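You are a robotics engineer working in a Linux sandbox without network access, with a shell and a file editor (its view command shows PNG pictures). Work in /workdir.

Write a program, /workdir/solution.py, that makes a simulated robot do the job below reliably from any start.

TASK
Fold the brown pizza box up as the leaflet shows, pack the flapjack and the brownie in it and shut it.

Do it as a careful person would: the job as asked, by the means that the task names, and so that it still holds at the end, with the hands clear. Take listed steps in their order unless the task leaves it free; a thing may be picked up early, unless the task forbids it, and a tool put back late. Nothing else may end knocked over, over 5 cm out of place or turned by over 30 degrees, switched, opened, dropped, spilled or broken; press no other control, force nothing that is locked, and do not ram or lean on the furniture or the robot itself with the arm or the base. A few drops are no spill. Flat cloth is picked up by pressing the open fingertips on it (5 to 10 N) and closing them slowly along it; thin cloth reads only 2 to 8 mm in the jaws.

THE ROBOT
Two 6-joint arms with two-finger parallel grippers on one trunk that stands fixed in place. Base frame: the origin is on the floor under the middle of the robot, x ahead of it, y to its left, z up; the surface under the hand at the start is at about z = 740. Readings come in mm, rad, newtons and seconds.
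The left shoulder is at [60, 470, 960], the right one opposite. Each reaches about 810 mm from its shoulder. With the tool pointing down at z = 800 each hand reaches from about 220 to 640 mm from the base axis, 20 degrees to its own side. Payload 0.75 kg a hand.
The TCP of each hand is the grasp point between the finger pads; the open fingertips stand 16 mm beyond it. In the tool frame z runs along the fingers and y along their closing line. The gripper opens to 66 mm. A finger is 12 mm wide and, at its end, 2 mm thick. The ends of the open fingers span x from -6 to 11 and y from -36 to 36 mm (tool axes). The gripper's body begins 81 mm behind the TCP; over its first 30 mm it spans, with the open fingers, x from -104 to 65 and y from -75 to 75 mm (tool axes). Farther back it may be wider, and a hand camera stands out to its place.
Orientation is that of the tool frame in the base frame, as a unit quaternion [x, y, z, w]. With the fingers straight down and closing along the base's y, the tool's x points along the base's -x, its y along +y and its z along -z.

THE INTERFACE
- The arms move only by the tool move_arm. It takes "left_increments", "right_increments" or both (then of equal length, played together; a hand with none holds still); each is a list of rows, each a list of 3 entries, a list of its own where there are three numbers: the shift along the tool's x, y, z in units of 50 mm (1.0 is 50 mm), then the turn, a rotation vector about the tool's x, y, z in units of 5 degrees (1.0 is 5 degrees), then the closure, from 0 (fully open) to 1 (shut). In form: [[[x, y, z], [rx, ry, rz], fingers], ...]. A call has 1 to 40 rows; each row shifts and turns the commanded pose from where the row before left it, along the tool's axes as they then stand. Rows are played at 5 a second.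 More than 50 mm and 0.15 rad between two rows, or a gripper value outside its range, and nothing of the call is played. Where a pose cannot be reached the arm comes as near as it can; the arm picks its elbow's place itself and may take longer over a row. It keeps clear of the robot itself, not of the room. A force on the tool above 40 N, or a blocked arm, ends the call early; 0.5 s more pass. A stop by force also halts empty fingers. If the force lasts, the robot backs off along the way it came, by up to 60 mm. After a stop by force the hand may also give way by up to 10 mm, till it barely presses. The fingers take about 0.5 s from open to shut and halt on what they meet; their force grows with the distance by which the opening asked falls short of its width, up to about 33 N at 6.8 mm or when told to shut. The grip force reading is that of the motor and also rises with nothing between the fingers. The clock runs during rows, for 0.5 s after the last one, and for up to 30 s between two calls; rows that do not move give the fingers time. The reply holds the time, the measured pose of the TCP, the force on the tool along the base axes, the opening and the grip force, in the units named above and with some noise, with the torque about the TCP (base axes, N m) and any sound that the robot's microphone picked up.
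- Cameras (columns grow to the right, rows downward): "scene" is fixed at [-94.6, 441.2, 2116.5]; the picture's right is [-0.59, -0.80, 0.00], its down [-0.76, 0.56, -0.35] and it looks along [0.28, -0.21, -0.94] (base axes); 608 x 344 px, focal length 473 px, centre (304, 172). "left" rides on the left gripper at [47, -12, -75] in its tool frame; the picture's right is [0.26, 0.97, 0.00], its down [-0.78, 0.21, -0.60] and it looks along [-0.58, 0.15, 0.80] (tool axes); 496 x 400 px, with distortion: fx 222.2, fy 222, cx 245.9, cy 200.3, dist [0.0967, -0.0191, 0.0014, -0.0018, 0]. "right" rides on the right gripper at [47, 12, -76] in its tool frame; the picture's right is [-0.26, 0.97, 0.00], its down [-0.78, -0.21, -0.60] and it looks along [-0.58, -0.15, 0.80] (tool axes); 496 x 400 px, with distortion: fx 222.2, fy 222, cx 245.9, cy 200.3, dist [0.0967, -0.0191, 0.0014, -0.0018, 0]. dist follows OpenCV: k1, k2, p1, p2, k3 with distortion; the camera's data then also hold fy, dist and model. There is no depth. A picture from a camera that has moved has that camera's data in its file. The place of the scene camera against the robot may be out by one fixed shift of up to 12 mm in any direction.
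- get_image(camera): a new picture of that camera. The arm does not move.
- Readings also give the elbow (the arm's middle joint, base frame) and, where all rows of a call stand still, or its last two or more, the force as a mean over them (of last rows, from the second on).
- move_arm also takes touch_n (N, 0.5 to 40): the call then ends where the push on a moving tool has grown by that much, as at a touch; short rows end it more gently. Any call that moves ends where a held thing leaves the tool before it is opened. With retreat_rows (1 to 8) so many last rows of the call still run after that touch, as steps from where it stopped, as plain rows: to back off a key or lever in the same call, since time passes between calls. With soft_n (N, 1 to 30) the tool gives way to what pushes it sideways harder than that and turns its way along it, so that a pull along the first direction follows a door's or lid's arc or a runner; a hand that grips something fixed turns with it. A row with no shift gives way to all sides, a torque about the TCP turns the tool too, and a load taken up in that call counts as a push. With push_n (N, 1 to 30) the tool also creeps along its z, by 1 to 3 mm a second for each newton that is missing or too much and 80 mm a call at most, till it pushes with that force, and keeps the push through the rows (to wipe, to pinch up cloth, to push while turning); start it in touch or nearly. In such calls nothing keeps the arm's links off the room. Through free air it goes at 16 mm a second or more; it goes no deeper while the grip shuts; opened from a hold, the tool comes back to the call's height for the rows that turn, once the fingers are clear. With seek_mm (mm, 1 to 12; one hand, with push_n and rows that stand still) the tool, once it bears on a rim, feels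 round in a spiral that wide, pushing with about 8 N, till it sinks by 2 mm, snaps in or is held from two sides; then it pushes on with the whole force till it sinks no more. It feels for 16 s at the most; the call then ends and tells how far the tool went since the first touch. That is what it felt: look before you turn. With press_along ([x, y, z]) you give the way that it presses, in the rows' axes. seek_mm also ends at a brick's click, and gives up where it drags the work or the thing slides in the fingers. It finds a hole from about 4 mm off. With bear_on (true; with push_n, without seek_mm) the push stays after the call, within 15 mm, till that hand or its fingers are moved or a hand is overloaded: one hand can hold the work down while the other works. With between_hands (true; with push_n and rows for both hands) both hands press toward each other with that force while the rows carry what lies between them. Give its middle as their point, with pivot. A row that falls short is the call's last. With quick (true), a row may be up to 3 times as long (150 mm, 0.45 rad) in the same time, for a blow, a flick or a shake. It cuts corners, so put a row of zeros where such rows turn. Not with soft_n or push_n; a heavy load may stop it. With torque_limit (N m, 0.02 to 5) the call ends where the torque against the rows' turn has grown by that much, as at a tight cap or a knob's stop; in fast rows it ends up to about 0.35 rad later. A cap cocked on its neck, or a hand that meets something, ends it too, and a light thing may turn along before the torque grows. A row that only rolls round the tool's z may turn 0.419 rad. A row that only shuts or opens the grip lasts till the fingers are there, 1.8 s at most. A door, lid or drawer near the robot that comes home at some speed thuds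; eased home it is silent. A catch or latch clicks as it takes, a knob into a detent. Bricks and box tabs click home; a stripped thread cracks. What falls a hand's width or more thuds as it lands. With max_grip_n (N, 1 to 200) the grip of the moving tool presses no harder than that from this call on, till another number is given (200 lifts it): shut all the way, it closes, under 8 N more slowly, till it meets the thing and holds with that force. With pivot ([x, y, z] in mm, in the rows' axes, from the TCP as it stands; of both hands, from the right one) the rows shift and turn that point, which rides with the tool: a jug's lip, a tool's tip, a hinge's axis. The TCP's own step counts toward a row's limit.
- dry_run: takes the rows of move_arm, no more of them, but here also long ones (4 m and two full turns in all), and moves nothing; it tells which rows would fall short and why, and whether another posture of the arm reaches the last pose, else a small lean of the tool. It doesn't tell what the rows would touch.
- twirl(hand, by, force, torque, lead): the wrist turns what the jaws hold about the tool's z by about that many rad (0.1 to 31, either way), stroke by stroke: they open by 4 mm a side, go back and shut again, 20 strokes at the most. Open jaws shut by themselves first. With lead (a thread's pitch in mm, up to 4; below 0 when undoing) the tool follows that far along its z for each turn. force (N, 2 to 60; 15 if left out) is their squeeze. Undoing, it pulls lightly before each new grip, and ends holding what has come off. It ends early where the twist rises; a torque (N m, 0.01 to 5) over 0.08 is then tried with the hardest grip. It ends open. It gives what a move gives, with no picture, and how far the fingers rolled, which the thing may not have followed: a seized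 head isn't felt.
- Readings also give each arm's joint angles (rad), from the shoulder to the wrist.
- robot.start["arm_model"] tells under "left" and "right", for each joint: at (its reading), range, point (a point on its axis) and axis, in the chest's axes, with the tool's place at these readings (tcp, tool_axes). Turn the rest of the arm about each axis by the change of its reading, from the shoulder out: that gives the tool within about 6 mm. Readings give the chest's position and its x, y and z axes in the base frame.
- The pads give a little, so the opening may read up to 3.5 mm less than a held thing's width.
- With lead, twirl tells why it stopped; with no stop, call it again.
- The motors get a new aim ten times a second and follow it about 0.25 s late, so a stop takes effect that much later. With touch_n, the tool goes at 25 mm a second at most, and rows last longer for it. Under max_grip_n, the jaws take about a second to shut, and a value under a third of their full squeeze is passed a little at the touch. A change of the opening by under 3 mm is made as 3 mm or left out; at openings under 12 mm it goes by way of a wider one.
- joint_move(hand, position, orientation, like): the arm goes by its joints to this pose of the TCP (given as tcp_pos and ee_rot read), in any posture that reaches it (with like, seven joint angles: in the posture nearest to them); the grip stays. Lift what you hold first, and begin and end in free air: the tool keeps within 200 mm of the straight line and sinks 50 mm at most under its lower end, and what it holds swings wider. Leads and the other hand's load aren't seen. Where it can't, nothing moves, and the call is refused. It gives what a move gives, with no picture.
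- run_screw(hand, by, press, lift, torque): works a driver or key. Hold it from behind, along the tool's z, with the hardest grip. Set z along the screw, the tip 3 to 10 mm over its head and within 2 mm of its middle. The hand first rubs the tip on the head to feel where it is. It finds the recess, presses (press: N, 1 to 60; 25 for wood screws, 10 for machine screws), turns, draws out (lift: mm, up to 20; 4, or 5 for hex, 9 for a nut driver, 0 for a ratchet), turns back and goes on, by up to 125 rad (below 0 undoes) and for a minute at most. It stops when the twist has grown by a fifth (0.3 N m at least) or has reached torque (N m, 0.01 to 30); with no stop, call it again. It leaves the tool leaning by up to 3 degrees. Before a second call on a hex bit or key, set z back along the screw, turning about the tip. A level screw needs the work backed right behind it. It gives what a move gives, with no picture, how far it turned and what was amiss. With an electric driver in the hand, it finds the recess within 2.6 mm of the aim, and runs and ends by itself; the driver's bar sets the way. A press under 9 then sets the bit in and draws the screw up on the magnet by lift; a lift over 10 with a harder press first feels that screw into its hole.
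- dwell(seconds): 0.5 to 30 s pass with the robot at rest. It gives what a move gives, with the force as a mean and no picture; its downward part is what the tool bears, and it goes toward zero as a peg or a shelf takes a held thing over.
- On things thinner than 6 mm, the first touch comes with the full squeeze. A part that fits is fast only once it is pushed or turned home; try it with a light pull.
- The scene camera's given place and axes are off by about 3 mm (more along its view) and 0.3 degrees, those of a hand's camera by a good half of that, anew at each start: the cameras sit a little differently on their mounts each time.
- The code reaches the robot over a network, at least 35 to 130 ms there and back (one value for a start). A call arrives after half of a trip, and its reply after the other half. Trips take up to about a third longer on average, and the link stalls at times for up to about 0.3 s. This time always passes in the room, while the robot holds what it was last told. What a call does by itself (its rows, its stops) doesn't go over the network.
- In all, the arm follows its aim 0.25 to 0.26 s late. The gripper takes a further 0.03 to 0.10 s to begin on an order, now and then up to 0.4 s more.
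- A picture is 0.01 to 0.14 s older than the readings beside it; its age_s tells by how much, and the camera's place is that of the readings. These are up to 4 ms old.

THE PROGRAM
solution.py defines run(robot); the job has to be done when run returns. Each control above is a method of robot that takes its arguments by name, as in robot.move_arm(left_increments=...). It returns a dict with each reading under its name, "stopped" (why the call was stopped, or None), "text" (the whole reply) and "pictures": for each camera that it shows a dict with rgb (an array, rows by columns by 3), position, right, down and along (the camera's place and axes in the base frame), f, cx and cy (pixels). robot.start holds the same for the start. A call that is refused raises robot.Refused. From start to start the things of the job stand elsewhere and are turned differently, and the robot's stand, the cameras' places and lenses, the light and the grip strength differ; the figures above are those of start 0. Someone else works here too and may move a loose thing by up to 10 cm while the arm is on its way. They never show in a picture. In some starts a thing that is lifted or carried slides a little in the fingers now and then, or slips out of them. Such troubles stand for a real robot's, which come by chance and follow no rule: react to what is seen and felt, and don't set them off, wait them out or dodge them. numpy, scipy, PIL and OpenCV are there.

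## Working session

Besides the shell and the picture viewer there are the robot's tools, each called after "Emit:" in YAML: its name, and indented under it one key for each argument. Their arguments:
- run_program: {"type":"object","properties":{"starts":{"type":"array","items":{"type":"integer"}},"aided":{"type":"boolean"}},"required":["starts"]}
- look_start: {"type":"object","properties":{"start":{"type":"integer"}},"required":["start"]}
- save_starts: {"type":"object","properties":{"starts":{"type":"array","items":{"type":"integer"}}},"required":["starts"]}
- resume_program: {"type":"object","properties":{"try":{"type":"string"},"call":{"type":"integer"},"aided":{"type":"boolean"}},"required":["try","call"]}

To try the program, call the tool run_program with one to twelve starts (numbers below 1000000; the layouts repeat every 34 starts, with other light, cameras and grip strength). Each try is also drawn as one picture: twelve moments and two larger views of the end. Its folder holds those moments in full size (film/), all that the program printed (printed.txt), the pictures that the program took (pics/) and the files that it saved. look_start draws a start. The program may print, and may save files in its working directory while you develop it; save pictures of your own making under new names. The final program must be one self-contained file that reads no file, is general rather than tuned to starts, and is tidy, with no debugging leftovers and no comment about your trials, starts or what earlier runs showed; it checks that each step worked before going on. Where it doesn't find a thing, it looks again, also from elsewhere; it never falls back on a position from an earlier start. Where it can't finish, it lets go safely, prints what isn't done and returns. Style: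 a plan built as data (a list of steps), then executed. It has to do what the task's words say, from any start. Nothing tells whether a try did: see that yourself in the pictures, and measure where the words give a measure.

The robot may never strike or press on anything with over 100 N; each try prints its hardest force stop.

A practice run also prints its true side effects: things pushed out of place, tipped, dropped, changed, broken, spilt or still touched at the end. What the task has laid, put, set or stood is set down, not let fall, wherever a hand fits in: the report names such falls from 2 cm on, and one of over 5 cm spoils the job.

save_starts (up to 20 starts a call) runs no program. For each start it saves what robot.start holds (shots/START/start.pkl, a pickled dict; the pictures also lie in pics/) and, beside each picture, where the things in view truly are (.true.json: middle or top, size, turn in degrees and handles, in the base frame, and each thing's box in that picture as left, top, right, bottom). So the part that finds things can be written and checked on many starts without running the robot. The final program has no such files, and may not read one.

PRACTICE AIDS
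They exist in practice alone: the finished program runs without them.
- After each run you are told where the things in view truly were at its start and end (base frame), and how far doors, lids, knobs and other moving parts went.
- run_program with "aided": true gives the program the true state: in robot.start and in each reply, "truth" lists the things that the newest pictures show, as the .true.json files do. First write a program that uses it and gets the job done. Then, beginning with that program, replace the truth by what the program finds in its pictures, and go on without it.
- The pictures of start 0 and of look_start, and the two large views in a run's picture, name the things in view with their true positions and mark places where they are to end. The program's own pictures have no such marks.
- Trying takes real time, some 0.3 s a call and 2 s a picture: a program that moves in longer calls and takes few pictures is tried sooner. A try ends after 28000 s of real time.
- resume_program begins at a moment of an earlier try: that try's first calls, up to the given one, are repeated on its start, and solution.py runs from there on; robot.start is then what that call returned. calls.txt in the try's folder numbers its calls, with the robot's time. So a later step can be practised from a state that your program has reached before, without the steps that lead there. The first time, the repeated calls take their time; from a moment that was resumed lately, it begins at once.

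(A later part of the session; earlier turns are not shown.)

```bash
cd /workdir; cat src/e_rig.py src/f_roles.py
```

```text
# ---------------------------------------------------------------- the room and moving about in it


class Room:
    """Where everything is."""

    def __init__(self, shoulders):
        self.shoulders = np.array(shoulders)
        self.leaflet = None            # a frame at the middle of its lower edge, x toward the wall
        self.box, self.bars = None, []

    def clearance(self, balls, low=False):
        """The gap between each ball and the robot's mount, the leaflet and the wall. Low ones pass under the plate."""
        x, y, z, r = np.moveaxis(balls, -1, 0)
        aside = np.hypot(x - self.shoulders[0, 0], abs(y) - abs(self.shoulders[0, 1]))
        plate = np.max([x - PLATE_FRONT, z - PLATE_TOP, abs(y) - PLATE_END], 0)
        gap = np.minimum(plate, np.maximum(aside - 95, z - self.shoulders[0, 2] - 50))
        gap = np.where(low, np.hypot(x, y) - PLATE_FRONT, gap)
        if self.leaflet is None:
            return np.minimum(gap, z - TABLE - LEAFLET_HEIGHT - 10) - r
        deep, along, high = np.moveaxis(apply(inv(self.leaflet), balls[..., :3]), -1, 0)
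        board = np.maximum(high * sin(LEAFLET_LEAN) - deep * cos(LEAFLET_LEAN),
                           np.maximum(abs(along) - LEAFLET_WIDTH / 2, high - LEAFLET_HEIGHT))
        return np.minimum(gap, np.minimum(board - 10, TABLE_BACK - deep)) - r

    def support(self, points):
        """How far inside the table's edges these points lie."""
        deep, along, _ = np.moveaxis(apply(inv(self.leaflet), points), -1, 0)
        return np.minimum(np.minimum(deep - TABLE_FRONT, TABLE_BACK - deep), TABLE_END - abs(along))

    def put(self, bar, place):
        """Note where a bar lies, and whether that is on the card."""
        bar.expect_place(place, 4, 2)
        flat = [outline[:, :2].astype(np.float32) for outline in BOX.outlines(self.box.state)
                if outline[:, 2].max() < TABLE + 12]
        points = apply(bar.pose, with_column(.8 * BAR.border[0], 0))[:, :2]
        bar.height = CARD * any(cv2.pointPolygonTest(outline, point, False) > 0 for outline in flat for point in points)

    def loose_balls(self, but=None):
        return np.vstack([[0, 0, 0, 0]] + [thing.balls() for thing in [self.box] + self.bars if thing not in (None, but)])


def search_way(start, target, clear):
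    """Postures from start to target with clear ways between them, found by growing branches from both ends; or None."""
    random, trees = np.random.default_rng(0), ([[start]], [[target]])
    for k in range(1200):
        own, other = trees[k % 2], trees[1 - k % 2]
        aim = np.clip((start + target) / 2 + random.normal(size=6) * [30, 30, 35, 50, 25, 70], *LIMITS)
        branch = min(own, key=lambda branch: norm(branch[-1] - aim))
        new = branch[-1] + 25 * unit(aim - branch[-1])
        if clear(branch[-1], new):
            own.append(branch + [new])
            near = min(other, key=lambda branch: norm(branch[-1] - new))
            if clear(new, near[-1]):
                rest = (own[-1] + near[::-1])[::1 - k % 2 * 2]
                stops = [rest.pop(0)]
                while rest:
                    farthest = next((n for n in range(len(rest) - 1, 0, -1) if clear(stops[-1], rest[n])), 0)
                    stops, rest = stops + [rest[farthest]], rest[farthest + 1:]
                return stops
    return None


class Rig:
    """Both arms, their cameras and the room."""

    def __init__(self, robot):
        self.robot = robot
        self.arms = [Arm(name, robot.start) for name in ('left', 'right')]
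        self.room = Room([arm.shoulder for arm in self.arms])
        self.heard = ''

    def other(self, arm):
        return self.arms[arm is self.arms[0]]

    def take(self, reply):
        for arm in self.arms:
            arm.read(reply)
            if reply['stopped']:
                arm.sent = arm.read_tip @ inv(TIP)
        self.heard += ''.join(line for line in reply['text'].splitlines() if line.startswith('heard'))
        return reply['stopped']

    def play(self, aims, **options):
        """Lead the arms through their lists of aims, together. Where fingers only lose touch, they carry on."""
        count, done, stops = max(map(len, aims.values())), 0, 0
        aims = {arm: own + [arm.aim(arm.goal)] * (count - len(own)) for arm, own in aims.items()}
        while done < count:
            rows, served = {arm.name + '_increments': [] for arm in aims}, []
            while done < count:
                parts = max(len(between(arm.sent, own[done][0], 48, 8.3)) for arm, own in aims.items())
                if len(served) + parts > 40:
                    break
                for arm, own in aims.items():
                    rows[arm.name + '_increments'] += arm.rows(*own[done], parts)
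                served, done = served + [done] * parts, done + 1
            carrying = any(arm.holds_bar for arm in aims)
            stopped = self.take(self.robot.move_arm(**rows, **options))
            if stopped:
                if 'held thing left' not in stopped or carrying or stops > 5:
                    raise Trouble(stopped)
                row = re.search(r'row (\d+)', stopped)
                done, stops = served[min(int(row[1]), len(served)) - 1 if row else -1], stops + 1

    def go(self, arm, ways, within=np.eye(4), **options):
        self.play({arm: arm.aims([way.within(within) for way in ways])}, **options)

    def wait(self, seconds):
        self.take(self.robot.dwell(seconds=seconds))

    def look(self, arm=None):
        name = arm.name if arm else 'scene'
        view = View(self.robot.get_image(camera=name)['pictures'][name], arm)
        for other in self.arms:
            if other is not arm:
                view.hide_balls(other.balls(other.q, other.width))
        return view

    def room_for(self, arm, q, gap, bar=None, grip=None):
        """How near the arm, and the bar that it holds in that grip, come to anything at each of these postures."""
        balls, other = arm.balls(q, gap), self.other(arm)
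        if bar:
            balls = np.concatenate([placed(arm.forward(q) @ inv(grip), BAR_BALLS), balls], -2)
        near = apart(balls, other.balls(other.q, other.gap)) - 10
        outer = balls[..., :-UPPER_ARM_BALLS, :]
        things = np.minimum(apart(outer, self.room.loose_balls(bar)), outer[..., 2] - outer[..., 3] - TABLE)
        return np.minimum(near.min(-1), np.minimum(things, self.room.clearance(outer)).min(-1))

    def route(self, arm, start, target, gap, *load):
        """A clear way in joint space from one posture to another, or None."""
        def rising(q, by):
            """Postures that lead straight up from one."""
            heights = np.linspace(0, by, int(by / 70) + 2)[1:]
            ups, spare = arm.solve(shift(z=heights) @ arm.forward(q))
            return [up if able else q - [0, h / 12, 0, 0, 0, 0] for up, able, h in zip(ups, spare > 0, heights)]

        def through(stops):
            return np.vstack([arm.swing(a, b) for a, b in zip(stops, stops[1:])])

        def clear(*stops):
            path = through(stops)
            near_ends = (at_ends + cdist(path, [start, target]) / 2).min(1)
            needed = np.maximum(min(margin, *at_ends), np.minimum(near_ends, 6))
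            return arm.slack(path).min() > slack and (self.room_for(arm, path, gap, *load) >= needed).all()

        at_ends = self.room_for(arm, np.array([start, target]), gap, *load) - 3
        slack = min(0, arm.slack(start), arm.slack(target)) - 6
        middles = [rising((start + target) / 2, height)[-1:] for height in (25, 60, 140)]
        overhead = [np.r_[q[0], self.home(arm)[1:5], q[5]] for q in (start, target)]
        options = [[], *middles] + [rising(start, h) + rising(target, h)[::-1] for h in (50, 120)]
        options += [rising(start, up) + vias + rising(target, down)[::-1] for up, down in grid(*[(10, 80, 200)] * 2)
                    for vias in (middles[-1], [self.home(arm)], overhead)]
        for margin, vias in itertools.product((20, 10), options):
            if clear(start, *vias, target):
                return through([start, *vias, target])
        stops = search_way(start, target, clear)
        return stops and through(stops)

    def travel(self, arm, target, gap=None, *load):
        """Bring a hand through free air to a posture."""
        arm.gap = arm.gap if gap is None else gap
        path = self.route(arm, arm.goal, target, arm.gap, *load)
        if path is None:
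            raise Trouble(f'no clear way for the {arm.name} hand')
        self.play({arm: [arm.aim(q) for q in path]})
        arm.sync()

    def travel_to(self, arm, pose, gap=None, *load):
        q, slack = arm.solve(pose)
        if slack < -10:
            raise Trouble(f'the {arm.name} hand cannot reach')
        self.travel(arm, q, gap, *load)

    @staticmethod
    def home(arm):
        return np.array([-10 * arm.side, -25, 95, 0, 85, 0])

    def go_home(self, arm):
        if abs(arm.goal - self.home(arm)).max() > 5:
            self.travel(arm, self.home(arm))

    def withdraw(self):
        """Let go, draw the fingers back the way they point, and take both arms home."""
        arms = sorted(self.arms, key=lambda arm: -arm.tip[2, 3])
        busy = [arm for arm in arms if self.room_for(arm, arm.q[None], arm.width)[0] < 15 or arm.width > arm.gap + 1]
        for arm in arms:
            arm.goal, arm.load = arm.q, np.zeros(3)
        for arm in busy:
            arm.gap = OPEN if arm.width > 6 else 24 * (arm.width > 1)
        if busy:
            self.play({arm: [arm.aim(arm.goal)] * 3 for arm in busy}, max_grip_n=FULL_GRIP)
        for arm in busy:
            for back in (shift(z=25) @ arm.tip @ shift(z=-65), shift(z=70) @ arm.tip, arm.tip @ shift(z=-40)):
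                if arm.solve(back)[1] > -8:
                    self.go(arm, [Way(back, arm.gap, pace=12)])
                    break
        for arm in arms:
            self.go_home(arm)

    def recover(self):
        """Withdraw, and try again if something stops a hand on its way."""
        for _ in range(3):
            with suppress(Trouble):
                return self.withdraw()
        raise Trouble('the hands are not free')

    def confirm(self, arm, thing):
        """Correct a thing's place by what the hand's camera shows, till a picture needs no correction."""
        first = thing.state[:2].copy()
        for _ in range(3):
            belief, view = thing.roughly(4, 1.5, 6), self.look(arm)
            view = view.of_bar(thing, self.room.box) if thing.shape is BAR else view
            fit = fit_outline(view, thing.shape, belief.state, belief.cov, TIGHT, NARROW)
            if fit.due < 20:
                return
            if fit.share < .45 or norm(fit.state[:2] - first) > 16:
                break
            thing.expect_place(fit.state[:3], 2, 1)
            if norm(fit.state[:2] - belief.state[:2]) < 2.5:
                return
        raise Trouble('a thing is not where it was')

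    def look_over(self, target, aside=(0, 0), height=340):
        """A view of the target from as nearly above it, or above a point beside it, as a hand can get."""
        options = []
        for arm in self.arms:
            q = self.viewpoints(arm, target, [height, height + 70], [0, 10, 20, 32, 45])
            off = norm((arm.forward(q) @ arm.camera)[:, :2, 3] - target[:2] - aside, axis=1)
            options += zip(off + norm(q - arm.goal, axis=1) / 3, itertools.repeat(arm), q)
        if not options:
            raise Trouble('no place to look from')
        _, arm, q = min(options, key=lambda option: option[0])
        self.go_home(self.other(arm))
        self.travel(arm, q, OPEN)
        view = self.look(arm)
        self.go_home(arm)
        return view

    def viewpoints(self, arm, target, distances, tilts):
        """Free postures in which the hand's camera has the target in view, clear of the fingers."""
        azimuth, tilt, roll, distance = grid(range(0, 360, 30), tilts, range(0, 360, 30), distances).T
        cameras = shift(*target) @ pointing(azimuth, tilt, roll) @ shift(z=-distance) @ turn('x', -14)
        q, slack = arm.solve(cameras @ inv(arm.camera))
        q = q[slack > 10]
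        return q[self.room_for(arm, q, OPEN) > 25] if len(q) else q



# ---------------------------------------------------------------- sharing a step out between the hands

ENOUGH = 25.0                          # room to spare beyond this counts no more
UP = np.array([0, 0, 1.])


@dataclass
class Role:
    """One manner in which a hand can do its part of a step: named beats, each a list of waypoints."""
    beats: dict                        # in the box's frame
    cost: float = 0
    pick: tuple = ()                   # poses in the base frame by which the hand first takes a bar


class Part:
    """All roles for one part of a step, boiled down to key poses."""

    def __init__(self, roles, course, touched):
        obstacles = raised_balls(course, without=touched)
        self.roles = list(roles)
        self.keys, last = [], None     # (beat, index)
        for beat, ways in self.roles[0].beats.items():
            for k, way in enumerate(ways):
                if last is None or k == len(ways) - 1 or norm(to_vector(inv(last) @ way.pose)) > 30:
                    self.keys.append((beat, k))
                    last = way.pose
        self.gaps = [self.roles[0].beats[beat][k].gap for beat, k in self.keys]
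        ways = [[role.beats[beat][k] for beat, k in self.keys] for role in self.roles]
        balls = placed(np.array([[way.pose for way in row] for row in ways]), np.array(list(map(hand_balls, self.gaps))))
        poses = np.array([[shift(*np.divide(way.load, STIFFNESS)) @ way.pose for way in row] for row in ways])
        room = np.minimum(apart(balls, obstacles).min((1, 2)) + (6 if touched else -3),
                          (balls @ [0, 0, 1, -1])[..., UPPER_HAND].min((1, 2)))
        fit = room > 0
        self.roles = [role for role, good in zip(self.roles, fit) if good]
        self.poses, self.balls, self.room = poses[fit], balls[fit], np.minimum(2 * room[fit], ENOUGH)
        self.costs = np.array([role.cost for role in self.roles])
        self.presses = [k for k, way in enumerate(ways[0]) if way.load[2] < 0 and way.pose[2, 3] < 15]

    def fitness(self, arm, room, pose):
        """For each role, its postures and how much the arm has to spare in it with the box at that pose."""
        q, slack = arm.solve(pose @ self.poses)
        supported = room.support(apply(pose, self.balls[:, self.presses, 0, :3])).min(1, initial=np.inf) - 12
        spare = np.min([slack.min(1), self.room, supported], 0)
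        spare[abs(np.diff(q, axis=1)).max((1, 2)) > 120] = -1
        able = spare > 0
        if able.any():
            near = room.clearance(placed(pose, self.balls[able].reshape(-1, 4))).reshape(able.sum(), -1)
            spare[able] = np.minimum(spare[able], near.min(1))
        return q, spare

    def moments(self, other, order):
        """Pairs of own and other keys: the one hand moves while the other stands where it last stopped."""
        times = [[order.index(beat) for beat, _ in part.keys] for part in (self, other)]
        pairs = [(i, np.searchsorted(times[1], t) - 1) for i, t in enumerate(times[0]) if times[1][0] < t < times[1][-1]]
        pairs += [(np.searchsorted(times[0], t) - 1, j) for j, t in enumerate(times[1]) if times[0][0] < t < times[0][-1]]
        return pairs


@dataclass
class Cast:
    """Which arm takes the leading role, and the roles of the other arm."""
    spare: float
    arm: Arm
    roles: list


class Casting:
    """Finds the best cast of a step for any place of the box."""

    def __init__(self, rig, step, angles, now=True):
        self.rig = rig
        leading, *helping = step.parts(angles)
        course = [angles | change for change in step.course]
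        self.lead = Part(leading, course, step.touched)
        self.helps = [Part(roles, course[:min(stages, default=None)], touched) for roles, touched, *stages in helping]
        self.moments = [self.lead.moments(part, step.order) for part in self.helps]
        self.between = [np.min([[apart(part.balls[:, j], balls[i]).min(1) for balls in self.lead.balls]
                                for i, j in moments], 0) - 10 for part, moments in zip(self.helps, self.moments)]
        low = self.lead.balls.reshape(-1, 4)
        self.floor = np.vstack([low[low[:, 2] - low[:, 3] < BAR.thickness + 4], floor_balls(course)])
        self.raised = thinned(raised_balls(course), 16)
        picks = np.array([role.pick * now for role in self.lead.roles]).reshape(len(self.lead.roles), -1, 4, 4)
        self.picking = placed(picks, hand_balls(OPEN)).reshape(len(picks), -1, 4)
        room = rig.room.clearance(self.picking).min(1, initial=ENOUGH)
        self.reach = {arm: np.minimum(arm.solve(picks)[1].min(1, initial=ENOUGH), room) for arm in rig.arms}

    def best(self, place):
        pose, room, best = on_table(*place), self.rig.room, Cast(0, None, [])
        for arm in self.rig.arms:
            q, spare = self.lead.fitness(arm, room, pose)
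            spare = np.minimum(spare, self.reach[arm]) - self.lead.costs
            if spare.max() <= best.spare:
                continue
            helps = [part.fitness(self.rig.other(arm), room, pose) for part in self.helps]
            for k in np.argsort(-spare)[:8]:
                if spare[k] <= best.spare:
                    break
                chosen = [self.partner(n, arm, k, q[k], *fit, best.spare) for n, fit in enumerate(helps)]
                picking = 2 * apart(self.picking[k], placed(pose, self.raised)).min(initial=ENOUGH)
                total = min([spare[k], picking] + [score for score, _ in chosen])
                if total > best.spare:
                    best = Cast(total, arm, [self.lead.roles[k]] + [role for _, role in chosen])
        return best

    def partner(self, n, arm, k, lead_q, q, spare, least):
        """The role for a helping part that goes best with the leading role k, and its score."""
        part, other, best = self.helps[n], self.rig.other(arm), (least, None)
        own, theirs = np.array(self.moments[n]).T
        bound = np.minimum(spare, self.between[n][k]) - part.costs
        tries = [j for j in np.argsort(-bound)[:12] if bound[j] > least]
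        if tries:
            lead = arm.balls(lead_q[own], OPEN)
            for j, balls in zip(tries, other.balls(q[tries][:, theirs], 0)):
                if bound[j] > best[0]:
                    near = min(min(apart(a[ARM], b).min(), apart(b[ARM], a).min()) for a, b in zip(lead, balls))
                    best = max(best, (min(bound[j], near - 15), part.roles[j]), key=lambda pair: pair[0])
        return best


def raised_balls(course, without=()):
    """Balls along the panels that stand up at some time, in the box's frame."""
    balls = np.vstack([BOX.balls(BOX.state(angles), without) for angles in course]) - [0, 0, TABLE, 0]
    return np.vstack([balls[balls[:, 2] > 12], [0, 0, -1e3, 0]])


def floor_balls(course):
    """Balls along the panels that come as low as a bar's top at some time, in the box's frame."""
    balls = np.vstack([BOX.balls(BOX.state(angles)) for angles in course]) - [0, 0, TABLE, 0]
    return balls[balls[:, 2] < BAR.thickness + 8]


class Hand:
    """An arm at work in a role."""

    def __init__(self, rig, arm, role):
        self.rig, self.arm, self.role = rig, arm, role
        self.frame = rig.room.box.pose

    def come(self, beat, look=True):
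        """Go to where the beat begins and take a fresh look at the box from there."""
        box, first = self.rig.room.box, self.role.beats[beat][0]
        self.rig.travel_to(self.arm, box.pose @ first.pose, first.gap)
        if look:
            self.rig.confirm(self.arm, box)
        self.frame = box.pose

    def play(self, beat, braced_by=None):
        self.follow(self.role.beats[beat], braced_by)

    def follow(self, ways, braced_by=None):
        """A hand that holds the box meanwhile leans against the push."""
        aims = {hand.arm: [] for hand in (self, braced_by) if hand}
        for way in ways:
            own = self.arm.aims([way.within(self.frame)])
            aims[self.arm] += own
            if braced_by:
                holder = braced_by.arm
                aims[holder] += holder.brace(np.r_[-.7 * self.arm.load[:2], holder.load[2]], len(own))
        self.rig.play(aims)

    @property
    def lag(self):
        """From where the fingers were meant to be to where they are, in the box's axes."""
        return self.frame[:3, :3].T @ (self.arm.tip - self.arm.forward(self.arm.goal))[:3, 3]

    def feel(self, beat, direction, braced_by=None):
        """Play a beat that ends against something, and shift the role to where that was met."""
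        self.play(beat, braced_by)
        off = self.lag @ direction
        self.frame = self.frame @ shift(*off * direction)
        return off

    def hold_down(self, force, look=True):
        """Press on the box till the arm's own reading shows about that force."""
        self.come('hold', look)
        self.feel('hold', UP)
        way = self.role.beats['hold'][-1]
        for _ in range(3):
            missing = force - self.arm.force[2]
            if abs(missing) > 2:
                way = replace(way, load=way.load - .7 * missing * UP, rest=2)
                self.follow([way])
```

```bash
cd /workdir; cat src/g_steps.py
```

```text
# ---------------------------------------------------------------- the steps

SIDES = {'right': 1, 'left': -1}
FRONT = ('front wall', 'wall top', 'inner wall')
FRONT_EARS = ('right front ear', 'left front ear')
WALLS = ('right wall', 'left wall')
LID = ('back wall', 'lid', 'flap', 'right wing', 'left wing')
SPRING_BACK = .585                     # a crease that is held for SETTING seconds keeps this share of its angle
SETTING = 7
HOVER = 100.0
TILTS = (15, 28, 40)                   # of fingers that press on card; leaning farther, they slide


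def leaning(lean, side, flip):
    """Fingers down, leaning toward x and toward y; the jaws close along x."""
    return turn('y', -lean) @ turn('x', side) @ pointing(0, 0, 90 * flip)


def rear_tip(hand, gap):
    """The lowest corner of the rear finger of a leaning hand, in the hand's own frame."""
    return shift(-5 * np.sign(round(hand[2, 0], 1)), -np.sign(hand[0, 1]) * gap / 2)


def on_arc(angle, radius, height=0.0):
    """x and z of a point on a panel that is folded up by the angle, in the frame of its crease."""
    return -radius * cos(angle), height + radius * sin(angle)


def push(angle, inward, onward):
    """A force on a panel that is folded up by the angle: toward its crease, and round it."""
    return inward * cos(angle) + onward * sin(angle), 0, onward * cos(angle) - inward * sin(angle)


def within(pose, **beats):
    return {beat: [way.within(pose) for way in ways] for beat, ways in beats.items()}


def pressing(spots):
    """Roles that hold the box down with shut fingers on one of the spots."""
    for spot, azimuth, tilt, roll in itertools.product(spots, range(0, 360, 45), TILTS, range(0, 360, 90)):
        above, near, on = (shift(*spot, z) @ pointing(azimuth, tilt, roll) for z in (HOVER, CARD + 9, CARD))
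        yield Role({'hold': [Way(above, 0), Way(near, 0), Way(on, 0, -3 * UP, pace=3), Way(on, 0, -12 * UP, rest=2)],
                    'let go': [Way(on, 0, -6 * UP), Way(near, 0, pace=5), Way(above, 0)]}, cost=(tilt / 25) ** 2)


def pinch(angles, panel, side, u, v, tilt, flip):
    """The hand astride an upright panel at a point of the blank; a tilt above zero points it toward the lid."""
    part = shift(z=-TABLE) @ BOX.parts(BOX.state(angles))[BOX.names.index(panel)]
    return part @ shift(side * u, v, CARD / 2) @ turn('z', 90 + side * (90 - tilt)) @ turn('y', 90) @ turn('z', 90 * flip)


def standing_walls(angles):
    return [(wall, side) for wall, side in zip(WALLS, SIDES.values()) if angles[wall] > 70]


def wall_grips(angles, places, tilts):
    """Poses astride the side walls that stand."""
    for (wall, side), v, tilt, flip in itertools.product(standing_walls(angles), places, tilts, (1, -1)):
        yield pinch(angles, wall, side, 86.5 + 32 + abs(tilt) / 8, v, tilt, flip)


def taking(pose, gap=44):
    return [Way(shift(z=65) @ pose, gap), Way(pose, gap, rest=1), Way(pose, 0, rest=3)]


def leaving(pose, gap=30):
    return [Way(pose, gap, rest=2), Way(shift(z=65) @ pose, gap)]


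def check_pinch(hand):
    if not 1 < hand.arm.width < 6:
        raise Trouble(f'the {hand.arm.name} hand has no card in it')


class Step:
    title = ''
    order = ()                         # of the beats of all its parts
    touched = ()                       # the panels that the leading hand may touch
    course = [{}]                      # angles that the box goes through; the last are the result
    mishaps = []                       # angles that it may be left with instead
    supports = np.zeros((0, 2))        # points in the box's frame that need the table under them
    focus = (0, 0)                     # the point from above which the result shows

    def parts(self, angles):
        """The roles for the leading hand; then for each part of the other hand its roles, what they touch,
        and through how many stages of the course they stay, if not through all."""
        raise NotImplementedError

    def perform(self, rig, *hands):
        raise NotImplementedError

    def done(self, rig):
        raise NotImplementedError


class Crease(Step):
    """Lift a flat panel by its edge, and bend it so far over that it springs back to the angle wanted."""
    order = ('hold', 'touch', 'push', 'flick', 'reach', 'bend', 'back', 'let go')

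    def __init__(self, panel, length, angle, least, carried=()):
        self.title, self.panel, self.length = f'fold up the {panel}', panel, length
        self.angle, self.least, self.peak, self.reached = angle, least, angle / SPRING_BACK, None
        self.touched, self.crease = (panel, *carried), BOX.panels[panel].crease
        self.course = [{panel: a} for a in (60, 120, self.peak)] + [{panel: angle} | dict.fromkeys(carried, -30)]
        self.mishaps = [{panel: a} | dict.fromkeys(carried, 0) for a in (0, 20, 40, 65)]
        self.supports = apply(self.crease, np.array([[-length - 10, 0, 0], [100, 0, 0]]))[:, :2]
        self.focus = self.supports[1]

    def parts(self, angles):
        spots = apply(self.crease, grid([90, 115, 140], [0], [0]))[:, :2]
        return [(self.lifting(angles.get(self.panel, 0), side, flip) for side in (-35, -25, -15, 15, 25, 35)
                 for flip in (1, -1)), (pressing(spots), ())]

    def lifting(self, start, side, flip):
        hand, edge, radius = leaning(9, side, flip), self.length, self.length - 12

        def at(x, z, gap=OPEN, **more):
            return Way(shift(x, 0, z) @ hand @ inv(rear_tip(hand, gap)), gap, **more)

        def on_face(angle, force, gap=22, **more):
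            return at(*on_arc(angle - atan(CARD / 2, radius), radius, CARD / 2), gap, load=push(angle, 0, force), **more)

        def under_edge(angle):
            x, z = on_arc(angle, edge)
            return at(x + 1, max(z - 14, 1), load=(4, 0, 1.5 * (z > 15)), pace=6)

        outside, rest, beats = -edge - 11, self.peak * SPRING_BACK, {}
        above = at(outside, HOVER - 10)
        if start < 10:
            beats = dict(
                touch=[above, at(outside, 12), at(outside, 0, load=(0, 0, -6), pace=4, rest=1)],
                push=[at(outside + 2, 0, load=(0, 0, -2)), at(-edge, 0, load=(0, 0, -2), pace=3),
                      at(-edge, 0, load=push(0, 9, 0)), at(-edge, 0, load=push(0, 17, 0), rest=1)],
                flick=[at(*on_arc(a, edge), load=push(a, 17, min(5.5, a / 1.8))) for a in np.linspace(0, 50, 9)])
            above, start = at(*on_arc(42, edge + 30)), 20
        arc = [under_edge(a) for a in (15, 25, 35, 45, 60, 75) if a > min(start - 12, 50)]
        return Role(within(
            self.crease, **beats,
            reach=[above, at(outside - 4, 40), at(outside, on_arc(max(start - 12, 0), edge)[1] / 2 + 1, pace=10)],
            bend=arc + [on_face(88, 4, rest=1)] + [on_face(a, 4, pace=8) for a in np.linspace(88, self.peak - 12, 7)[1:]]
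            + [on_face(self.peak, 4, pace=4, rest=1)],
            back=[on_face(a, 0) for a in np.linspace(self.peak, rest, 6)[1:]]
            + [on_face(rest - 24, 0, 44), at(on_arc(rest - 24, radius)[0], HOVER - 10, 44)]), cost=abs(abs(side) - 22) / 6)

    def finger(self, hand):
        """At what angle about the crease the rear fingertip is, and how far from the crease."""
        tip = inv(hand.frame @ self.crease) @ hand.arm.tip
        x, _, z = (tip @ rear_tip(tip, hand.arm.gap))[:3, 3] - [0, 0, CARD / 2]
        return atan(z, -x) + atan(CARD / 2, np.hypot(x, z)), np.hypot(x, z)

    def perform(self, rig, hand, holder):
        holder.hold_down(27)
        if 'flick' in hand.role.beats:
            hand.come('touch')
            hand.feel('touch', UP)
            if hand.feel('push', self.crease[:3, 0], holder) > 9:
                raise Trouble('the finger rode over the edge')
            hand.play('flick', holder)
            if not 5 < self.finger(hand)[0] < 110:
                raise Trouble('the finger slipped off the edge')
        else:
            hand.come('reach')
        hand.play('reach', holder)
        hand.play('bend', holder)
        for force in range(6, 25, 2):
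            if self.finger(hand)[0] > self.peak - 2:
                break
            load = self.crease[:3, :3] @ push(self.peak, 0, force)
            hand.follow([replace(hand.role.beats['bend'][-1], load=load)], holder)
        rig.wait(SETTING)
        self.reached = self.finger(hand)[0]
        hand.play('back', holder)
        holder.play('let go')

    def done(self, rig):
        angle = rig.room.box.angles[self.panel]
        if self.reached and self.angle / 2 < angle < self.least:
            self.peak = min(self.reached + (self.angle - angle) / SPRING_BACK, self.peak + 8, 168)
        self.reached = None
        return angle >= self.least


class Ear(Step):
    """Pinch an ear from above and twist it in."""
    order = ('hold', 'take', 'twist', 'back', 'let go')
    peak = 151

    def __init__(self, side, end):
        self.panel, self.side, self.end = f'{side} {end} ear', SIDES[side], 1 if end == 'back' else -1
        self.title, self.touched, self.twisted = f'fold in the {self.panel}', (self.panel,), False
        self.wall = f'{side} wall'
        self.course = [{self.panel: a, self.wall: 90} for a in (self.peak, 88)]
        self.mishaps = [{self.panel: a} for a in (-45, -15, 15)]

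    def parts(self, angles):
        spots = grid([-45 * self.side], [-180, -40, 40, 130])
        return [(self.twisting(angles, tilt, flip) for tilt in (-15, 0, 15) for flip in (1, -1)), (pressing(spots), ())]

    def twisting(self, angles, tilt, flip):
        def at(angle, wall=91):
            return pinch({self.panel: angle, self.wall: wall}, self.panel, self.side, 86.5 + 34, self.end * (88.3 + 44),
                         tilt, flip)

        start = angles[self.panel]
        return Role({'take': taking(at(start, angles[self.wall]), 58),
                     'twist': [Way(at(a), 0) for a in np.linspace(start, self.peak, 16)[1:]],
                     'back': [Way(at(a), 0) for a in np.linspace(self.peak, 88, 6)[1:]] + leaving(at(88))}, abs(tilt) / 2)

    def perform(self, rig, hand, holder):
        holder.hold_down(18)
        hand.come('take')
        hand.play('take')
        check_pinch(hand)
        hand.play('twist')
        rig.wait(SETTING)
        check_pinch(hand)
        self.twisted = True
        hand.play('back')
        holder.play('let go')

    def done(self, rig):
        return self.twisted and rig.room.box.angles[self.panel] > 55


class RaiseFront(Step):
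    """Tip the box up by a side wall, put a finger under the front and fold that up at its lowest crease."""
    title = 'fold up the front wall'
    order = ('take', 'tip', 'under', 'lower', 'hold', 'fold', 'back', 'let go')
    touched = FRONT
    course = [{'front wall': a} for a in (20, 92, 48)]
    mishaps = [{'front wall': a} for a in (0, 15, 30)]
    supports = np.array([[0, -150.]])
    focus = (0, -40)

    def parts(self, angles):
        return [(self.folding(side, flip) for side in (-30, -15, 0, 15, 30) for flip in (1, -1)),
                (map(self.tipping, wall_grips(angles, (-20, 10, 40), (-40, -20, 0))), WALLS),
                (pressing(grid([-25, 25], [0, 35])), ())]

    @staticmethod
    def tipping(grip):
        lid_end = shift(y=372)
        return Role({'take': taking(grip), 'tip': [Way(lid_end @ turn('x', -4.5) @ inv(lid_end) @ grip, 0, pace=6)],
                     'lower': [Way(shift(z=2) @ grip, 0, pace=6)] + leaving(shift(z=2) @ grip, 44)})

    @staticmethod
    def folding(side, flip):
        def at(x, z, lean, **more):
            hand = leaning(lean, side, flip)
            return Way(shift(x, 0, z) @ hand @ inv(rear_tip(hand, OPEN)), **more)

        return Role(within(
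            BOX.panels['front wall'].crease,
            under=[at(-175, 60, 50), at(-165, 8, 50), at(-100, 8, 50, pace=10), at(-95, 18, 50, pace=10)],
            fold=[at(*on_arc(a, r), lean, pace=10)
                  for a, r, lean in ((25, 95, 45), (45, 92, 35), (60, 90, 25), (75, 90, 15), (92, 90, 10))],
            back=[at(*on_arc(a, r), 10) for a, r in ((70, 90), (45, 105), (42, 150))] + [at(-130, 140, 10)]),
            cost=abs(side) / 8)

    def perform(self, rig, hand, lifter, holder):
        hand.come('under')
        lifter.come('take')
        lifter.play('take')
        check_pinch(lifter)
        lifter.play('tip')
        check_pinch(lifter)
        hand.play('under')
        lifter.play('lower')
        holder.hold_down(20, look=False)
        hand.play('fold')
        rig.wait(3)
        hand.play('back')
        holder.play('let go')

    def done(self, rig):
        return rig.room.box.angles['front wall'] > 36


class RollFront(Step):
    """Roll the inner wall over the front ears, then squeeze and rock it till its tabs click into the base."""
    title = 'roll the inner wall over and lock it'
    order = ('hold', 'roll', 'clasp', 'let go', 'squeeze', 'rock', 'leave')
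    touched = FRONT + FRONT_EARS
    course = [dict(zip(FRONT, (90, 80, 100))) | dict.fromkeys(FRONT_EARS + WALLS, 90)]
    mishaps = [dict(zip(FRONT, angles)) for angles in ((48, 0, 0), (52, 30, 15), (52, 54, 32), (55, 50, 60))]
    focus = (0, -40)
    clicked = False

    def parts(self, angles):
        return [(self.rolling(side, flip) for side in (-20, -10, 0, 10, 20) for flip in (1, -1)),
                (pressing(grid([-25, 25], [35, 70])), ())]

    @staticmethod
    def rolling(side, flip):
        def ahead(x, z, lean, load=(0, 0, 0), pace=8):
            return Way(shift(x, 0, z) @ leaning(lean, side, flip) @ shift(y=-flip * OPEN / 2), OPEN, load, pace)

        def astride(x, z, lean, gap, **more):
            return Way(shift(x, 0, z) @ leaning(lean, side, flip), gap, **more)

        over = [ahead(*on_arc(90 + a, 24, 58.6), 25 if a < 30 else 15, np.add(push(90 + a, 0, 6), (2, 0, 0)))
                for a in range(20, 121, 20)]
        return Role(within(
            BOX.panels['front wall'].crease,
            roll=[ahead(-110, 140, 25), ahead(-95, 70, 25, pace=20), ahead(-50, 75, 25, (2, 0, 0)),
                  ahead(-3, 82.6, 25, (4, 0, 0)), *over, ahead(28, 36, 8, (0, 0, -4)), ahead(28, 28, 4, (0, 0, -3))],
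            clasp=[astride(8, 24, 0, 40, rest=1), astride(13, 26, 0, 29, rest=1)],
            squeeze=[astride(7, 24, -15, 29, pace=3), astride(7, 24, -15, 0, load=(0, 0, -4), rest=3)],
            rock=[astride(x, 24, lean, 0, load=(0, 0, -4), rest=2)
                  for lean, x in ((-10, 5), (-5, 4), (0, 3.5), (4, 3.5), (-5, 3), (-12, 1))],
            leave=[astride(3.5, 24, 0, 0)] + leaving(astride(3.5, 24, 0, 0).pose, OPEN)), cost=abs(side) / 4)

    def perform(self, rig, hand, holder):
        holder.hold_down(22)
        hand.come('roll')
        rig.heard = ''
        hand.play('roll', holder)
        hand.play('clasp', holder)
        holder.play('let go')
        rig.room.box.expect_angles(self.course[-1], 5)
        rig.go_home(holder.arm)
        hand.play('squeeze')
        for _ in range(4):
            hand.play('rock')
            if 'click' in rig.heard:
                self.clicked = True
                break
        hand.play('leave')

    def done(self, rig):
        return rig.room.box.angles['front wall'] > 80


class RaiseLid(Step):
    """Pinch a wing and swing the lid up about the back wall's crease, so that it stays partly raised."""
    title = 'raise the lid'
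    order = ('hold', 'take', 'swing', 'back', 'let go')
    touched = LID
    peak, rest = 72, 28
    course = [{'back wall': peak, 'lid': 6}, {'back wall': rest, 'lid': 0}]
    mishaps = [{'back wall': 0, 'lid': 0}]
    focus = (0, 150)

    def parts(self, angles):
        grips = itertools.product(SIDES, (215, 245, 275), (-45, -30, -15), (1, -1))
        return [(self.swinging(angles, *grip) for grip in grips), (pressing(grid([-30, 30], [-20, 25])), ())]

    def swinging(self, angles, side, v, tilt, flip):
        def at(angle):
            return pinch(angles | {'back wall': angle, 'lid': angle / 12}, wing, SIDES[side], 82 + 29, v, tilt, flip)

        wing, start = f'{side} wing', angles['back wall']
        free = at(self.rest)
        return Role({'take': taking(at(start)),
                     'swing': [Way(at(a), 0, pace=12) for a in np.linspace(start, self.peak, 10)[1:]],
                     'back': [Way(at(a), 0) for a in np.linspace(self.peak, self.rest, 5)[1:]]
                     + [Way(free, 30, rest=2), Way(free @ shift(z=-70), 30)]}, abs(tilt + 30) / 10)

    def perform(self, rig, hand, holder):
        holder.hold_down(20)
        hand.come('take')
        hand.play('take')
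        check_pinch(hand)
        hand.play('swing')
        rig.wait(SETTING)
        hand.play('back')
        holder.play('let go')

    def done(self, rig):
        return rig.room.box.angles['back wall'] > 17


def on_lid(back_wall, lid, along, off=0.0):
    """The point so far along the lid from its crease and so far off its outer face."""
    pose = (shift(0, 91.5, CARD / 2) @ turn('x', back_wall) @ shift(y=57) @ turn('x', lid)
            @ shift(0, along, -CARD / 2 - off))
    return shift(*pose[:3, 3])


class Shut(Step):
    """One hand pushes the lid up and over; the other curls the flap in behind the front wall and presses the lid home."""
    title = 'shut the lid'
    order = ('take', 'raise', 'free', 'lower', 'catch', 'block', 'curl', 'tuck', 'press', 'off', 'leave')
    touched = LID
    course = [{'back wall': b, 'lid': a} for b, a in ((60, 10), (90, 24), (90, 45))] + [
        {'back wall': 89, 'lid': 92, 'flap': 87, 'right back ear': 90, 'left back ear': 90}]
    mishaps = [{'back wall': b, 'lid': a}
               for b, a in ((27, 0), (46, 12), (48, 35), (55, 55), (85, 45), (85, 65), (88, 78))]
    stages = ((45, 8, 145, 60), (62, 11, 142, 58), (80, 14, 139, 55), (90, 23, 136, 50), (90, 36, 122, 47),
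              (90, 50, 108, 50), (90, 62, 95, 55))     # back wall, lid, where on the lid to push, tilt of the fingers
    steadied = 114                     # till the lid has swung so far, the other hand holds the box

    def parts(self, angles):
        return [(self.pushing(min(angles['back wall'], 88), angles['lid'], side, roll)
                 for side in range(-40, 41, 10) for roll in range(0, 360, 45)),
                (map(self.steadying, wall_grips(angles, (-35, -27, -20), (30, 38, 46, 54))), WALLS, 2),
                ((self.tucking(side, flip) for side in (-20, -10, 0, 10, 20) for flip in (1, -1)), LID)]

    @staticmethod
    def steadying(grip):
        return Role({'take': [Way(grip @ shift(z=-90), 30), Way(grip, 30, rest=2), Way(grip, 0, (0, 0, -2), rest=3)],
                     'free': [Way(grip, 26, rest=2), Way(grip @ shift(z=-145), 26)]})

    def pushing(self, back_wall, lid, side, roll):
        def at(point, tilt, **more):
            return Way(point @ turn('x', -tilt) @ turn('y', side) @ pointing(-90, 0, roll), 0, **more)

        stages = [(b, max(a, min(lid, 62)), along, tilt) for b, a, along, tilt in self.stages if b > back_wall]
        ways = [at(on_lid(*pose), tilt, pace=10) for *pose, tilt in stages]
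        steadied = sum(b + a <= self.steadied for b, a, *_ in stages)
        return Role({
            'raise': [at(on_lid(back_wall, lid, stages[0][2], 45), stages[0][3])] + ways[:steadied],
            'lower': ways[steadied:],
            'block': [at(on_lid(90, 62, 80, 20), 55), at(shift(0, 125, 100), 50), at(shift(0, 125, 45), 35),
                      at(shift(0, 96, 45), 30, pace=10)],
            'leave': [at(shift(0, 125, 45), 30), at(shift(0, 135, HOVER + 20), 30)]}, cost=abs(side) / 8)

    @staticmethod
    def tucking(side, flip):
        def at(short, tilt, gap, onward=0, down=0):
            upper = on_lid(90, 90 - short, 143.5)
            return Way(upper @ turn('z', 90) @ leaning(tilt, side, flip) @ shift(y=-flip * gap / 2), gap,
                       (0, onward, -down), pace=8)

        first = at(25, 18, 53, 0, 2)
        return Role({
            'catch': [Way(shift(0, -60, 75) @ first.pose, 53), Way(shift(0, -6, 22) @ first.pose, 53), first],
            'curl': [at(24, 27, 46, 2, 2), replace(at(22, 35, 39, 3, 3), rest=1)],
            'tuck': [at(16, 41, 39, 3, 3), at(12, 44, 39, 3, 3), at(12, 25, 50, 0, 3), at(11, 12, OPEN, 0, 3)],
            'press': [at(5, 10, OPEN, 0, 4), at(0, 10, OPEN, 0, 6)],
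            'off': [at(3, 10, OPEN), replace(at(28, 10, OPEN), pace=20)]}, cost=abs(side) / 4)

    def perform(self, rig, pusher, steadier, tucker):
        steadying = len(pusher.role.beats['raise']) > 1
        if steadying:
            steadier.come('take')
            steadier.play('take')
            check_pinch(steadier)
        pusher.come('raise', look=not steadying)
        if steadying:
            pusher.play('raise')
            rig.wait(4)
            steadier.play('free')
        pusher.play('lower')
        rig.room.box.expect_angles({'back wall': 90, 'lid': 62}, 5)
        tucker.come('catch')
        pusher.frame = tucker.frame
        tucker.play('catch')
        pusher.play('block')
        for beat in ('curl', 'tuck', 'press'):
            tucker.play(beat, pusher)
            if tucker.lag[2] > 12 or tucker.arm.width > tucker.arm.gap + 8:
                raise Trouble('the flap did not go in')
        rig.wait(8)
        tucker.play('off')
        pusher.play('leave')

    def done(self, rig):
        angles = rig.room.box.angles
        return angles['back wall'] + angles['lid'] > 175
```

```bash
cd /workdir; cat src/h_plan.py src/i_look.py src/j_move.py
```

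```text
# ---------------------------------------------------------------- where the box has to lie

SPACING = np.array([20, 30, 8.])       # of the places that are weighed: x, y, yaw
SWING = np.array([1, 1, 4.])           # mm that a change of x, y and yaw counts as
LEAST_SPARE = 2.0
BAR_GAP = 20.0                         # a bar that comes nearer than this to the work is in its way
DRAG_TURN = .06                        # degrees that the flat blank can be turned for each mm that it is dragged


def box_room(room, course, places, supports=np.zeros((0, 2))):
    """How much room the box has at each of the places, while it goes through these angles."""
    poses = on_table(*places.T)
    spare = room.support(apply(poses, with_column(grid([-66, 66], [-70, 130]), 0))).min(1)
    spare = np.minimum(spare, room.support(apply(poses, with_column(supports, 0))).min(1, initial=np.inf))
    balls = thinned(np.vstack([BOX.balls(BOX.state(angles)) for angles in course]) - [0, 0, TABLE, 0], 16)
    for some in np.array_split(np.flatnonzero(spare > 0), len(places) // 500 + 1):
        world = placed(poses[some], balls)
        spare[some] = np.minimum(spare[some], room.clearance(world, low=balls[:, 2] < 25).min(1))
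    return spare


def bar_gap(bar_poses, floor, box_poses):
    """The gap between a bar and some balls that lie in the box's frame, as seen from above."""
    points = apply(inv(box_poses) @ bar_poses, with_column(BAR.border[0], 0))
    return cKDTree(floor[:, :2]).query(points[..., :2])[0].min(-1)


def crowding(bars, floor, places, gap=BAR_GAP):
    """For each bar and each place of the box, whether the bar is in the way of those balls."""
    return np.array([bar_gap(bar.pose, floor, on_table(*places.T)) < gap for bar in bars], bool).reshape(len(bars), len(places))


def in_the_way(bar, floor, places):
    """Whether those balls come too near the bar at one place of the box, or on its way along several."""
    gaps = bar_gap(bar.pose, floor, on_table(*places.T))
    return gaps.min() < min(BAR_GAP - 6, gaps[0] - 3 if len(places) > 1 else np.inf)


class Stations:
    """Weighs the places on the table for each step, and picks a row of them that takes few moves of the box."""

    def __init__(self, rig):
        self.rig, self.known = rig, {}
        axes = [np.arange(240, 750, SPACING[0]), np.arange(-360, 421, SPACING[1]),
                rig.room.box.state[2] + np.arange(-88, 89, SPACING[2])]
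        self.places, self.shape = grid(*axes), tuple(map(len, axes))

    def spare(self, casting, step, angles, places):
        room = box_room(self.rig.room, [angles | change for change in step.course], places, step.supports)
        return np.array([min(spare, casting.best(place).spare) if spare > 0 else 0 for place, spare in zip(places, room)])

    def weighed(self, step, angles, now=False):
        """The places that are free before the step, in numbered regions, what each has to spare for the step,
        and the floor that the step needs."""
        key = step, now and isinstance(step, Pack) and tuple(np.round(step.bar.state / 5))
            casting, free = Casting(self.rig, step, angles, now), box_room(self.rig.room, [angles], self.places) > 3
            regions = ndimage.label(free.reshape(self.shape), np.ones((3, 3, 3)))[0].ravel()
            spare = np.zeros(len(free))
            spare[free] = self.spare(casting, step, angles, self.places[free])
            self.known[key] = regions, spare, casting.floor

    def choose(self, steps, moves):
        """A place for each of the steps. The more moves the first has had, the less another is worth."""
        here, angles, bars = self.rig.room.box.state[:3], self.rig.room.box.angles, list(self.rig.room.bars)
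        places = np.vstack([self.places, here])
        reached, total, crowded, history = np.array([len(self.places)]), np.zeros(1), np.zeros((len(bars), 1), bool), []
        for step in steps:
            regions, spare, floor = self.weighed(step, angles, not history)
            regions = np.r_[regions, regions[self.nearest_free(regions, here)]]
            staying = reached[-1] == len(self.places)
            spare = np.r_[spare, self.spare(Casting(self.rig, step, angles, not history), step, angles, here[None])
                          if staying else 0]
            able = np.flatnonzero(spare >= LEAST_SPARE)
            far = cdist(places[able] * SWING, places[reached] * SWING)
            possible = (regions[able, None] == regions[reached]) & (able[:, None] < len(self.places))
            if not standing_walls(angles):
                turned = abs(places[able, None, 2] - places[reached, 2])
                possible &= turned < SPACING[2] / 2 + DRAG_TURN * cdist(places[able, :2], places[reached, :2])
            moving = np.where(possible, 3 + far / 150 + 3 * (far < 12) + (0 if history else .5 + 2 * moves), np.inf)
            gaps = np.where(able < len(self.places), BAR_GAP + 10, BAR_GAP)
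            crowds = crowding(bars, floor, places[able], gaps)
            parking = np.einsum('b,bn,bm->nm', [bar.parking for bar in bars], crowds, ~crowded)
            costs = total + np.where(far < 1e-6, 0, moving) + parking
            if not np.isfinite(costs).any():
                raise Trouble(f'no place on the table to {step.title}')
            history.append((able, costs.argmin(1)))
            crowded = crowded[:, costs.argmin(1)] | crowds
            reached, total = able, costs.min(1) + np.maximum(16 - spare[able], 0) ** 2 / 20
            angles = angles | step.course[-1]
        k, row = total.argmin(), []
        for able, before in reversed(history):
            row.insert(0, places[able[k]])
            k = before[k]
        return row

    def needs(self, steps, row):
        """In turn, the floor that each move of the box and each step needs, and the box's places meanwhile."""
        place, angles, needs = self.rig.room.box.state[:3], self.rig.room.box.angles, []
        for step, station in zip(steps, row):
            if not np.allclose(place, station):
                needs.append((floor_balls([angles]), self.path(step, angles, place, station)))
            needs.append((self.weighed(step, angles)[2], station[None]))
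            place, angles = station, angles | step.course[-1]
        return needs

    def nearest_free(self, regions, place):
        return np.where(regions > 0, norm((self.places - place) * SWING, axis=1), np.inf).argmin()

    def path(self, step, angles, start, end):
        """Places that lead from one place to another, in straight stretches, and round the bars if that can be."""
        room, floor = self.rig.room, floor_balls([angles])
        free = self.places[self.weighed(step, angles)[0] > 0]
        hindrance = 1 + 8 * crowding(room.bars, floor, free).sum(0)
        a, b = cKDTree(free / SPACING).query_pairs(1.8, output_type='ndarray').T
        lengths = norm((free[a] - free[b]) * SWING, axis=1) * (hindrance[a] + hindrance[b])
        k, last = (norm((free - place) * SWING, axis=1).argmin() for place in (start, end))
        toward, corners = dijkstra(coo_matrix((lengths, (a, b)), (len(free),) * 2), False, last, True)[1], []
        while k >= 0:
            corners.append(free[k])
            k = toward[k]
        corners, path = corners + [end], [start]
        avoided = [bar for bar in room.bars if not crowding([bar], floor, np.array(corners[2:] + [end]), BAR_GAP - 6).any()]
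        while corners:
            for k in reversed(range(len(corners))):
                line = np.linspace(path[-1], corners[k], int(norm((corners[k] - path[-1]) * SWING) / 15) + 2)
                spare = box_room(room, [angles], line)
                if spare.min() > min(3, spare[0] - 1) and not any(in_the_way(bar, floor, line) for bar in avoided):
                    break
            path, corners = path + list(line[1:]), corners[k + 1:]


# ---------------------------------------------------------------- keeping track of the things

ASIDE = [(0, 0), (-130, 0), (0, 130), (0, -130)]       # where to look from, one after another
CLEAR_LEAD = 120                       # pixels by which one guess has to beat the others
WORK_MIDDLE = np.array([400, 100, TABLE])


def varied(postures, count, start):
    """So many postures that differ as much as can be, in a handy order."""
    weight = np.array([2, 2, 2, 1, 1.5, .7])
    chosen = [postures[norm(postures - start, axis=1).argmin()]]
    while len(chosen) < count:
        chosen.append(postures[cdist(postures * weight, np.array(chosen) * weight).min(1).argmax()])
    tours = [[chosen[0], *rest] for rest in itertools.permutations(chosen[1:])]
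    return min(tours, key=lambda tour: norm(np.diff(tour, axis=0), axis=1).sum())


def look_around(rig, target, count):
    """Views of the target, so many from each hand."""
    views = []
    for arm in rig.arms:
        for far in range(380, 700, 50):
            postures = rig.viewpoints(arm, target, [far, far + 60], [0, 15, 28, 40, 50])
            if len(postures) > 60:
                break
        for q in varied(postures, count, arm.goal) if len(postures) else []:
            with suppress(Trouble):
                rig.travel(arm, q, OPEN)
                views.append(rig.look(arm))
        rig.go_home(arm)
    return views


def survey(rig, bars):
    """Find the blank, calibrate both arms on it, and find the leaflet and the bars."""
    room, pictures = rig.room, rig.robot.start['pictures']
    first = [View(pictures['scene'])] + [View(pictures[arm.name], arm) for arm in rig.arms]
    for arm in sorted(rig.arms, key=lambda arm: -arm.tip[2, 3]):
        rig.go_home(arm)
    for attempt in range(3):
        scene = rig.look()
        views = look_around(rig, WORK_MIDDLE, 2) if attempt else first
        room.box = find_box([scene] + views, {}, np.arange(-180, 180, 6.), LOOSE)
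        if room.box:
            views = look_around(rig, apply(room.box.pose, np.array([[0, 20, 0]]))[0], 6)
            if calibrate(rig.arms, views, room.box):
                room.leaflet = find_leaflet(table_map([scene] + views))
                if room.leaflet is not None:
                    break
    else:
        raise Trouble('the blank and the leaflet were not both found')
    rig.wait(.5)
    for arm in rig.arms:
        arm.sync()
    for bar in bars:
        if not find_bar([scene] + views, room, bar):
            seek_bar(rig, bar)
        room.bars.append(bar)


def seek_bar(rig, bar):
    """Look for a lost bar where the scene's camera suggests, where it last was, and then along the table."""
    views = [rig.look()]
    place, score = likeliest_place(views, rig.room, bar)
    targets = [np.r_[place[:2], TABLE]] * int(score > .9) + [bar.pose[:3, 3]]
    for target in targets + list(apply(rig.room.leaflet, grid([-230], (-250, 0, -500, 250, 500), [0]))):
        with suppress(Trouble):
            views.append(rig.look_over(target, height=380))
            if find_bar(views[-1:], rig.room, bar):
                return
    raise Trouble(f'the {bar.name} was not found')


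def miss_bars(view, room):
    """Note the bars that ought to show in a view and do not."""
    for bar in room.bars:
        belief = bar.roughly(4, 2)
        fit = fit_outline(view.of_bar(bar, room.box), BAR, belief.state, belief.cov, TIGHT, NARROW)
        bar.lost |= fit.due > 25 and (fit.share < .4 or norm(fit.state[:2] - bar.state[:2]) > 10)


def seek_box(rig, guesses):
    """Find the box anew, folded as in one of the guesses."""
    box = rig.room.box
    for aside in ASIDE:
        views = [rig.look(), rig.look_over(apply(box.pose, np.array([[0, 60, 0]]))[0], aside, 450)]
        for guess in guesses:
            found = find_box(views, box.angles | guess, box.state[2] + np.arange(-60, 61, 6.), TIGHT)
            if found:
                box.expect_place(found.state[:3], 8, 3)
                return
    raise Trouble('the box was not found')


def inspect(rig, guesses, focus=(0, 0)):
    """Find out by looking where the box lies, which guess about its angles holds, and how large they are.

    Where the pictures do not tell the guesses apart, the first is taken.
    """
    box = rig.room.box
    for attempt in range(2):
        beliefs, scores, seen = [], np.zeros(len(guesses)), False
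        scores[0] = CLEAR_LEAD / 2
        for guess in guesses:
            belief = box.roughly(10, 3, 3)
            belief.expect_angles(guess, 12)
            beliefs.append(belief)
        for aside in ASIDE[:3]:
            view = rig.look_over(apply(box.pose, np.array([[*focus, 0]]))[0], aside)
            fits = [fit_outline(view, BOX, belief.state, belief.cov, TIGHT, WIDE[2:]) for belief in beliefs]
            if max(fit.share for fit in fits) < .6:
                continue
            for belief, fit in zip(beliefs, fits):
                belief.state, belief.cov = fit.state, fit.cov
            surest = max(fits, key=lambda fit: fit.share)
            scores += view.agreement(BOX, [np.r_[surest.state[:3], fit.state[3:]] for fit in fits], surest.camera)
            best, seen = beliefs[scores.argmax()], True
            rivals = [score for score, belief in zip(scores, beliefs) if abs(belief.state - best.state).max() > 25]
            if scores.max() > max(rivals, default=0) + CLEAR_LEAD:
                break
        if seen:
            box.state, box.cov = best.state, best.cov
            miss_bars(view, rig.room)
            return
        if attempt == 0:
            seek_box(rig, guesses)
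    raise Trouble('the box does not look as it should')


# ---------------------------------------------------------------- moving the box


class Slide(Step):
    """Take the box by a side wall, or press on the flat blank with both fingertips, and slide it along a path."""
    order = ('take', 'leave')
    touched = WALLS

    def parts(self, angles):
        grips = list(wall_grips(angles, (-45, 0, 45), (-40, -20, 0, 20, 40)))
        return [map(self.pinching, grips) if grips else self.dragging()]

    @staticmethod
    def pinching(grip):
        return Role({'take': taking(grip) + [Way(shift(z=2) @ grip, 0)], 'leave': leaving(grip)},
                    cost=4 * (1 + grip[2, 2]) * 5 + abs(grip[1, 3]) / 20)

    @staticmethod
    def dragging():
        for v, azimuth, tilt, roll in itertools.product((-35, 35, 235), range(0, 360, 30), TILTS, (0, 180)):
            above, near, on = (shift(0, v, z + 5 * sin(tilt)) @ pointing(azimuth, tilt, roll) for z in (70, CARD + 9, CARD))
            yield Role({'take': [Way(above), Way(near), Way(on, load=(0, 0, -3), pace=3), Way(on, load=(0, 0, -14), rest=1)],
                        'leave': [Way(on), Way(near, pace=5), Way(above)]}, cost=abs(tilt - 30) / 6 + v / 60)

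    def leg(self, rig, path):
        """The hand and the role that get farthest along the path, and how far."""
        part, options = Casting(rig, self, rig.room.box.angles).lead, []
        for arm in rig.arms:
            q, spare = map(np.array, zip(*(part.fitness(arm, rig.room, on_table(*place)) for place in path)))
            spare[1:][abs(np.diff(q, axis=0)).max((2, 3)) > 60] = -1
            spare = np.minimum.accumulate(spare)
            for role, own in zip(part.roles, spare.T):
                count = max((own > 3).sum(), min((own > 0).sum(), 3))
                options.append((count, min(own[count - 1], 15) - role.cost, arm, role))
        count, _, arm, role = max(options, key=lambda option: option[:2])
        if count < 2:
            raise Trouble('no hand can move the box')
        return Hand(rig, arm, role), count

    def along(self, rig, path):
        box = rig.room.box
        hand, count = self.leg(rig, path)
        hand.come('take')
        held = hand.role.beats['take'][-1]
        if held.gap:
            hand.feel('take', UP)
        else:
            hand.play('take')
            check_pinch(hand)
        held = held.within(inv(box.pose) @ hand.frame)
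        ways = []
        for before, place in zip(path, path[1:count]):
            way = held.within(on_table(*place))
            heading = unit((way.pose - on_table(*before) @ held.pose)[:3, 3])
            ways.append(replace(way, load=way.load - .3 * way.load[2] * heading, pace=16))
        rig.go(hand.arm, ways)
        if not held.gap:
            rig.go(hand.arm, [ways[-1]], shift(*(ways[-1].pose - hand.arm.tip)[:2, 3]))
        hand.frame = on_table(*path[count - 1]) @ inv(box.pose) @ hand.frame
        box.expect_place(path[count - 1], 10, 3)
        hand.play('leave')
```

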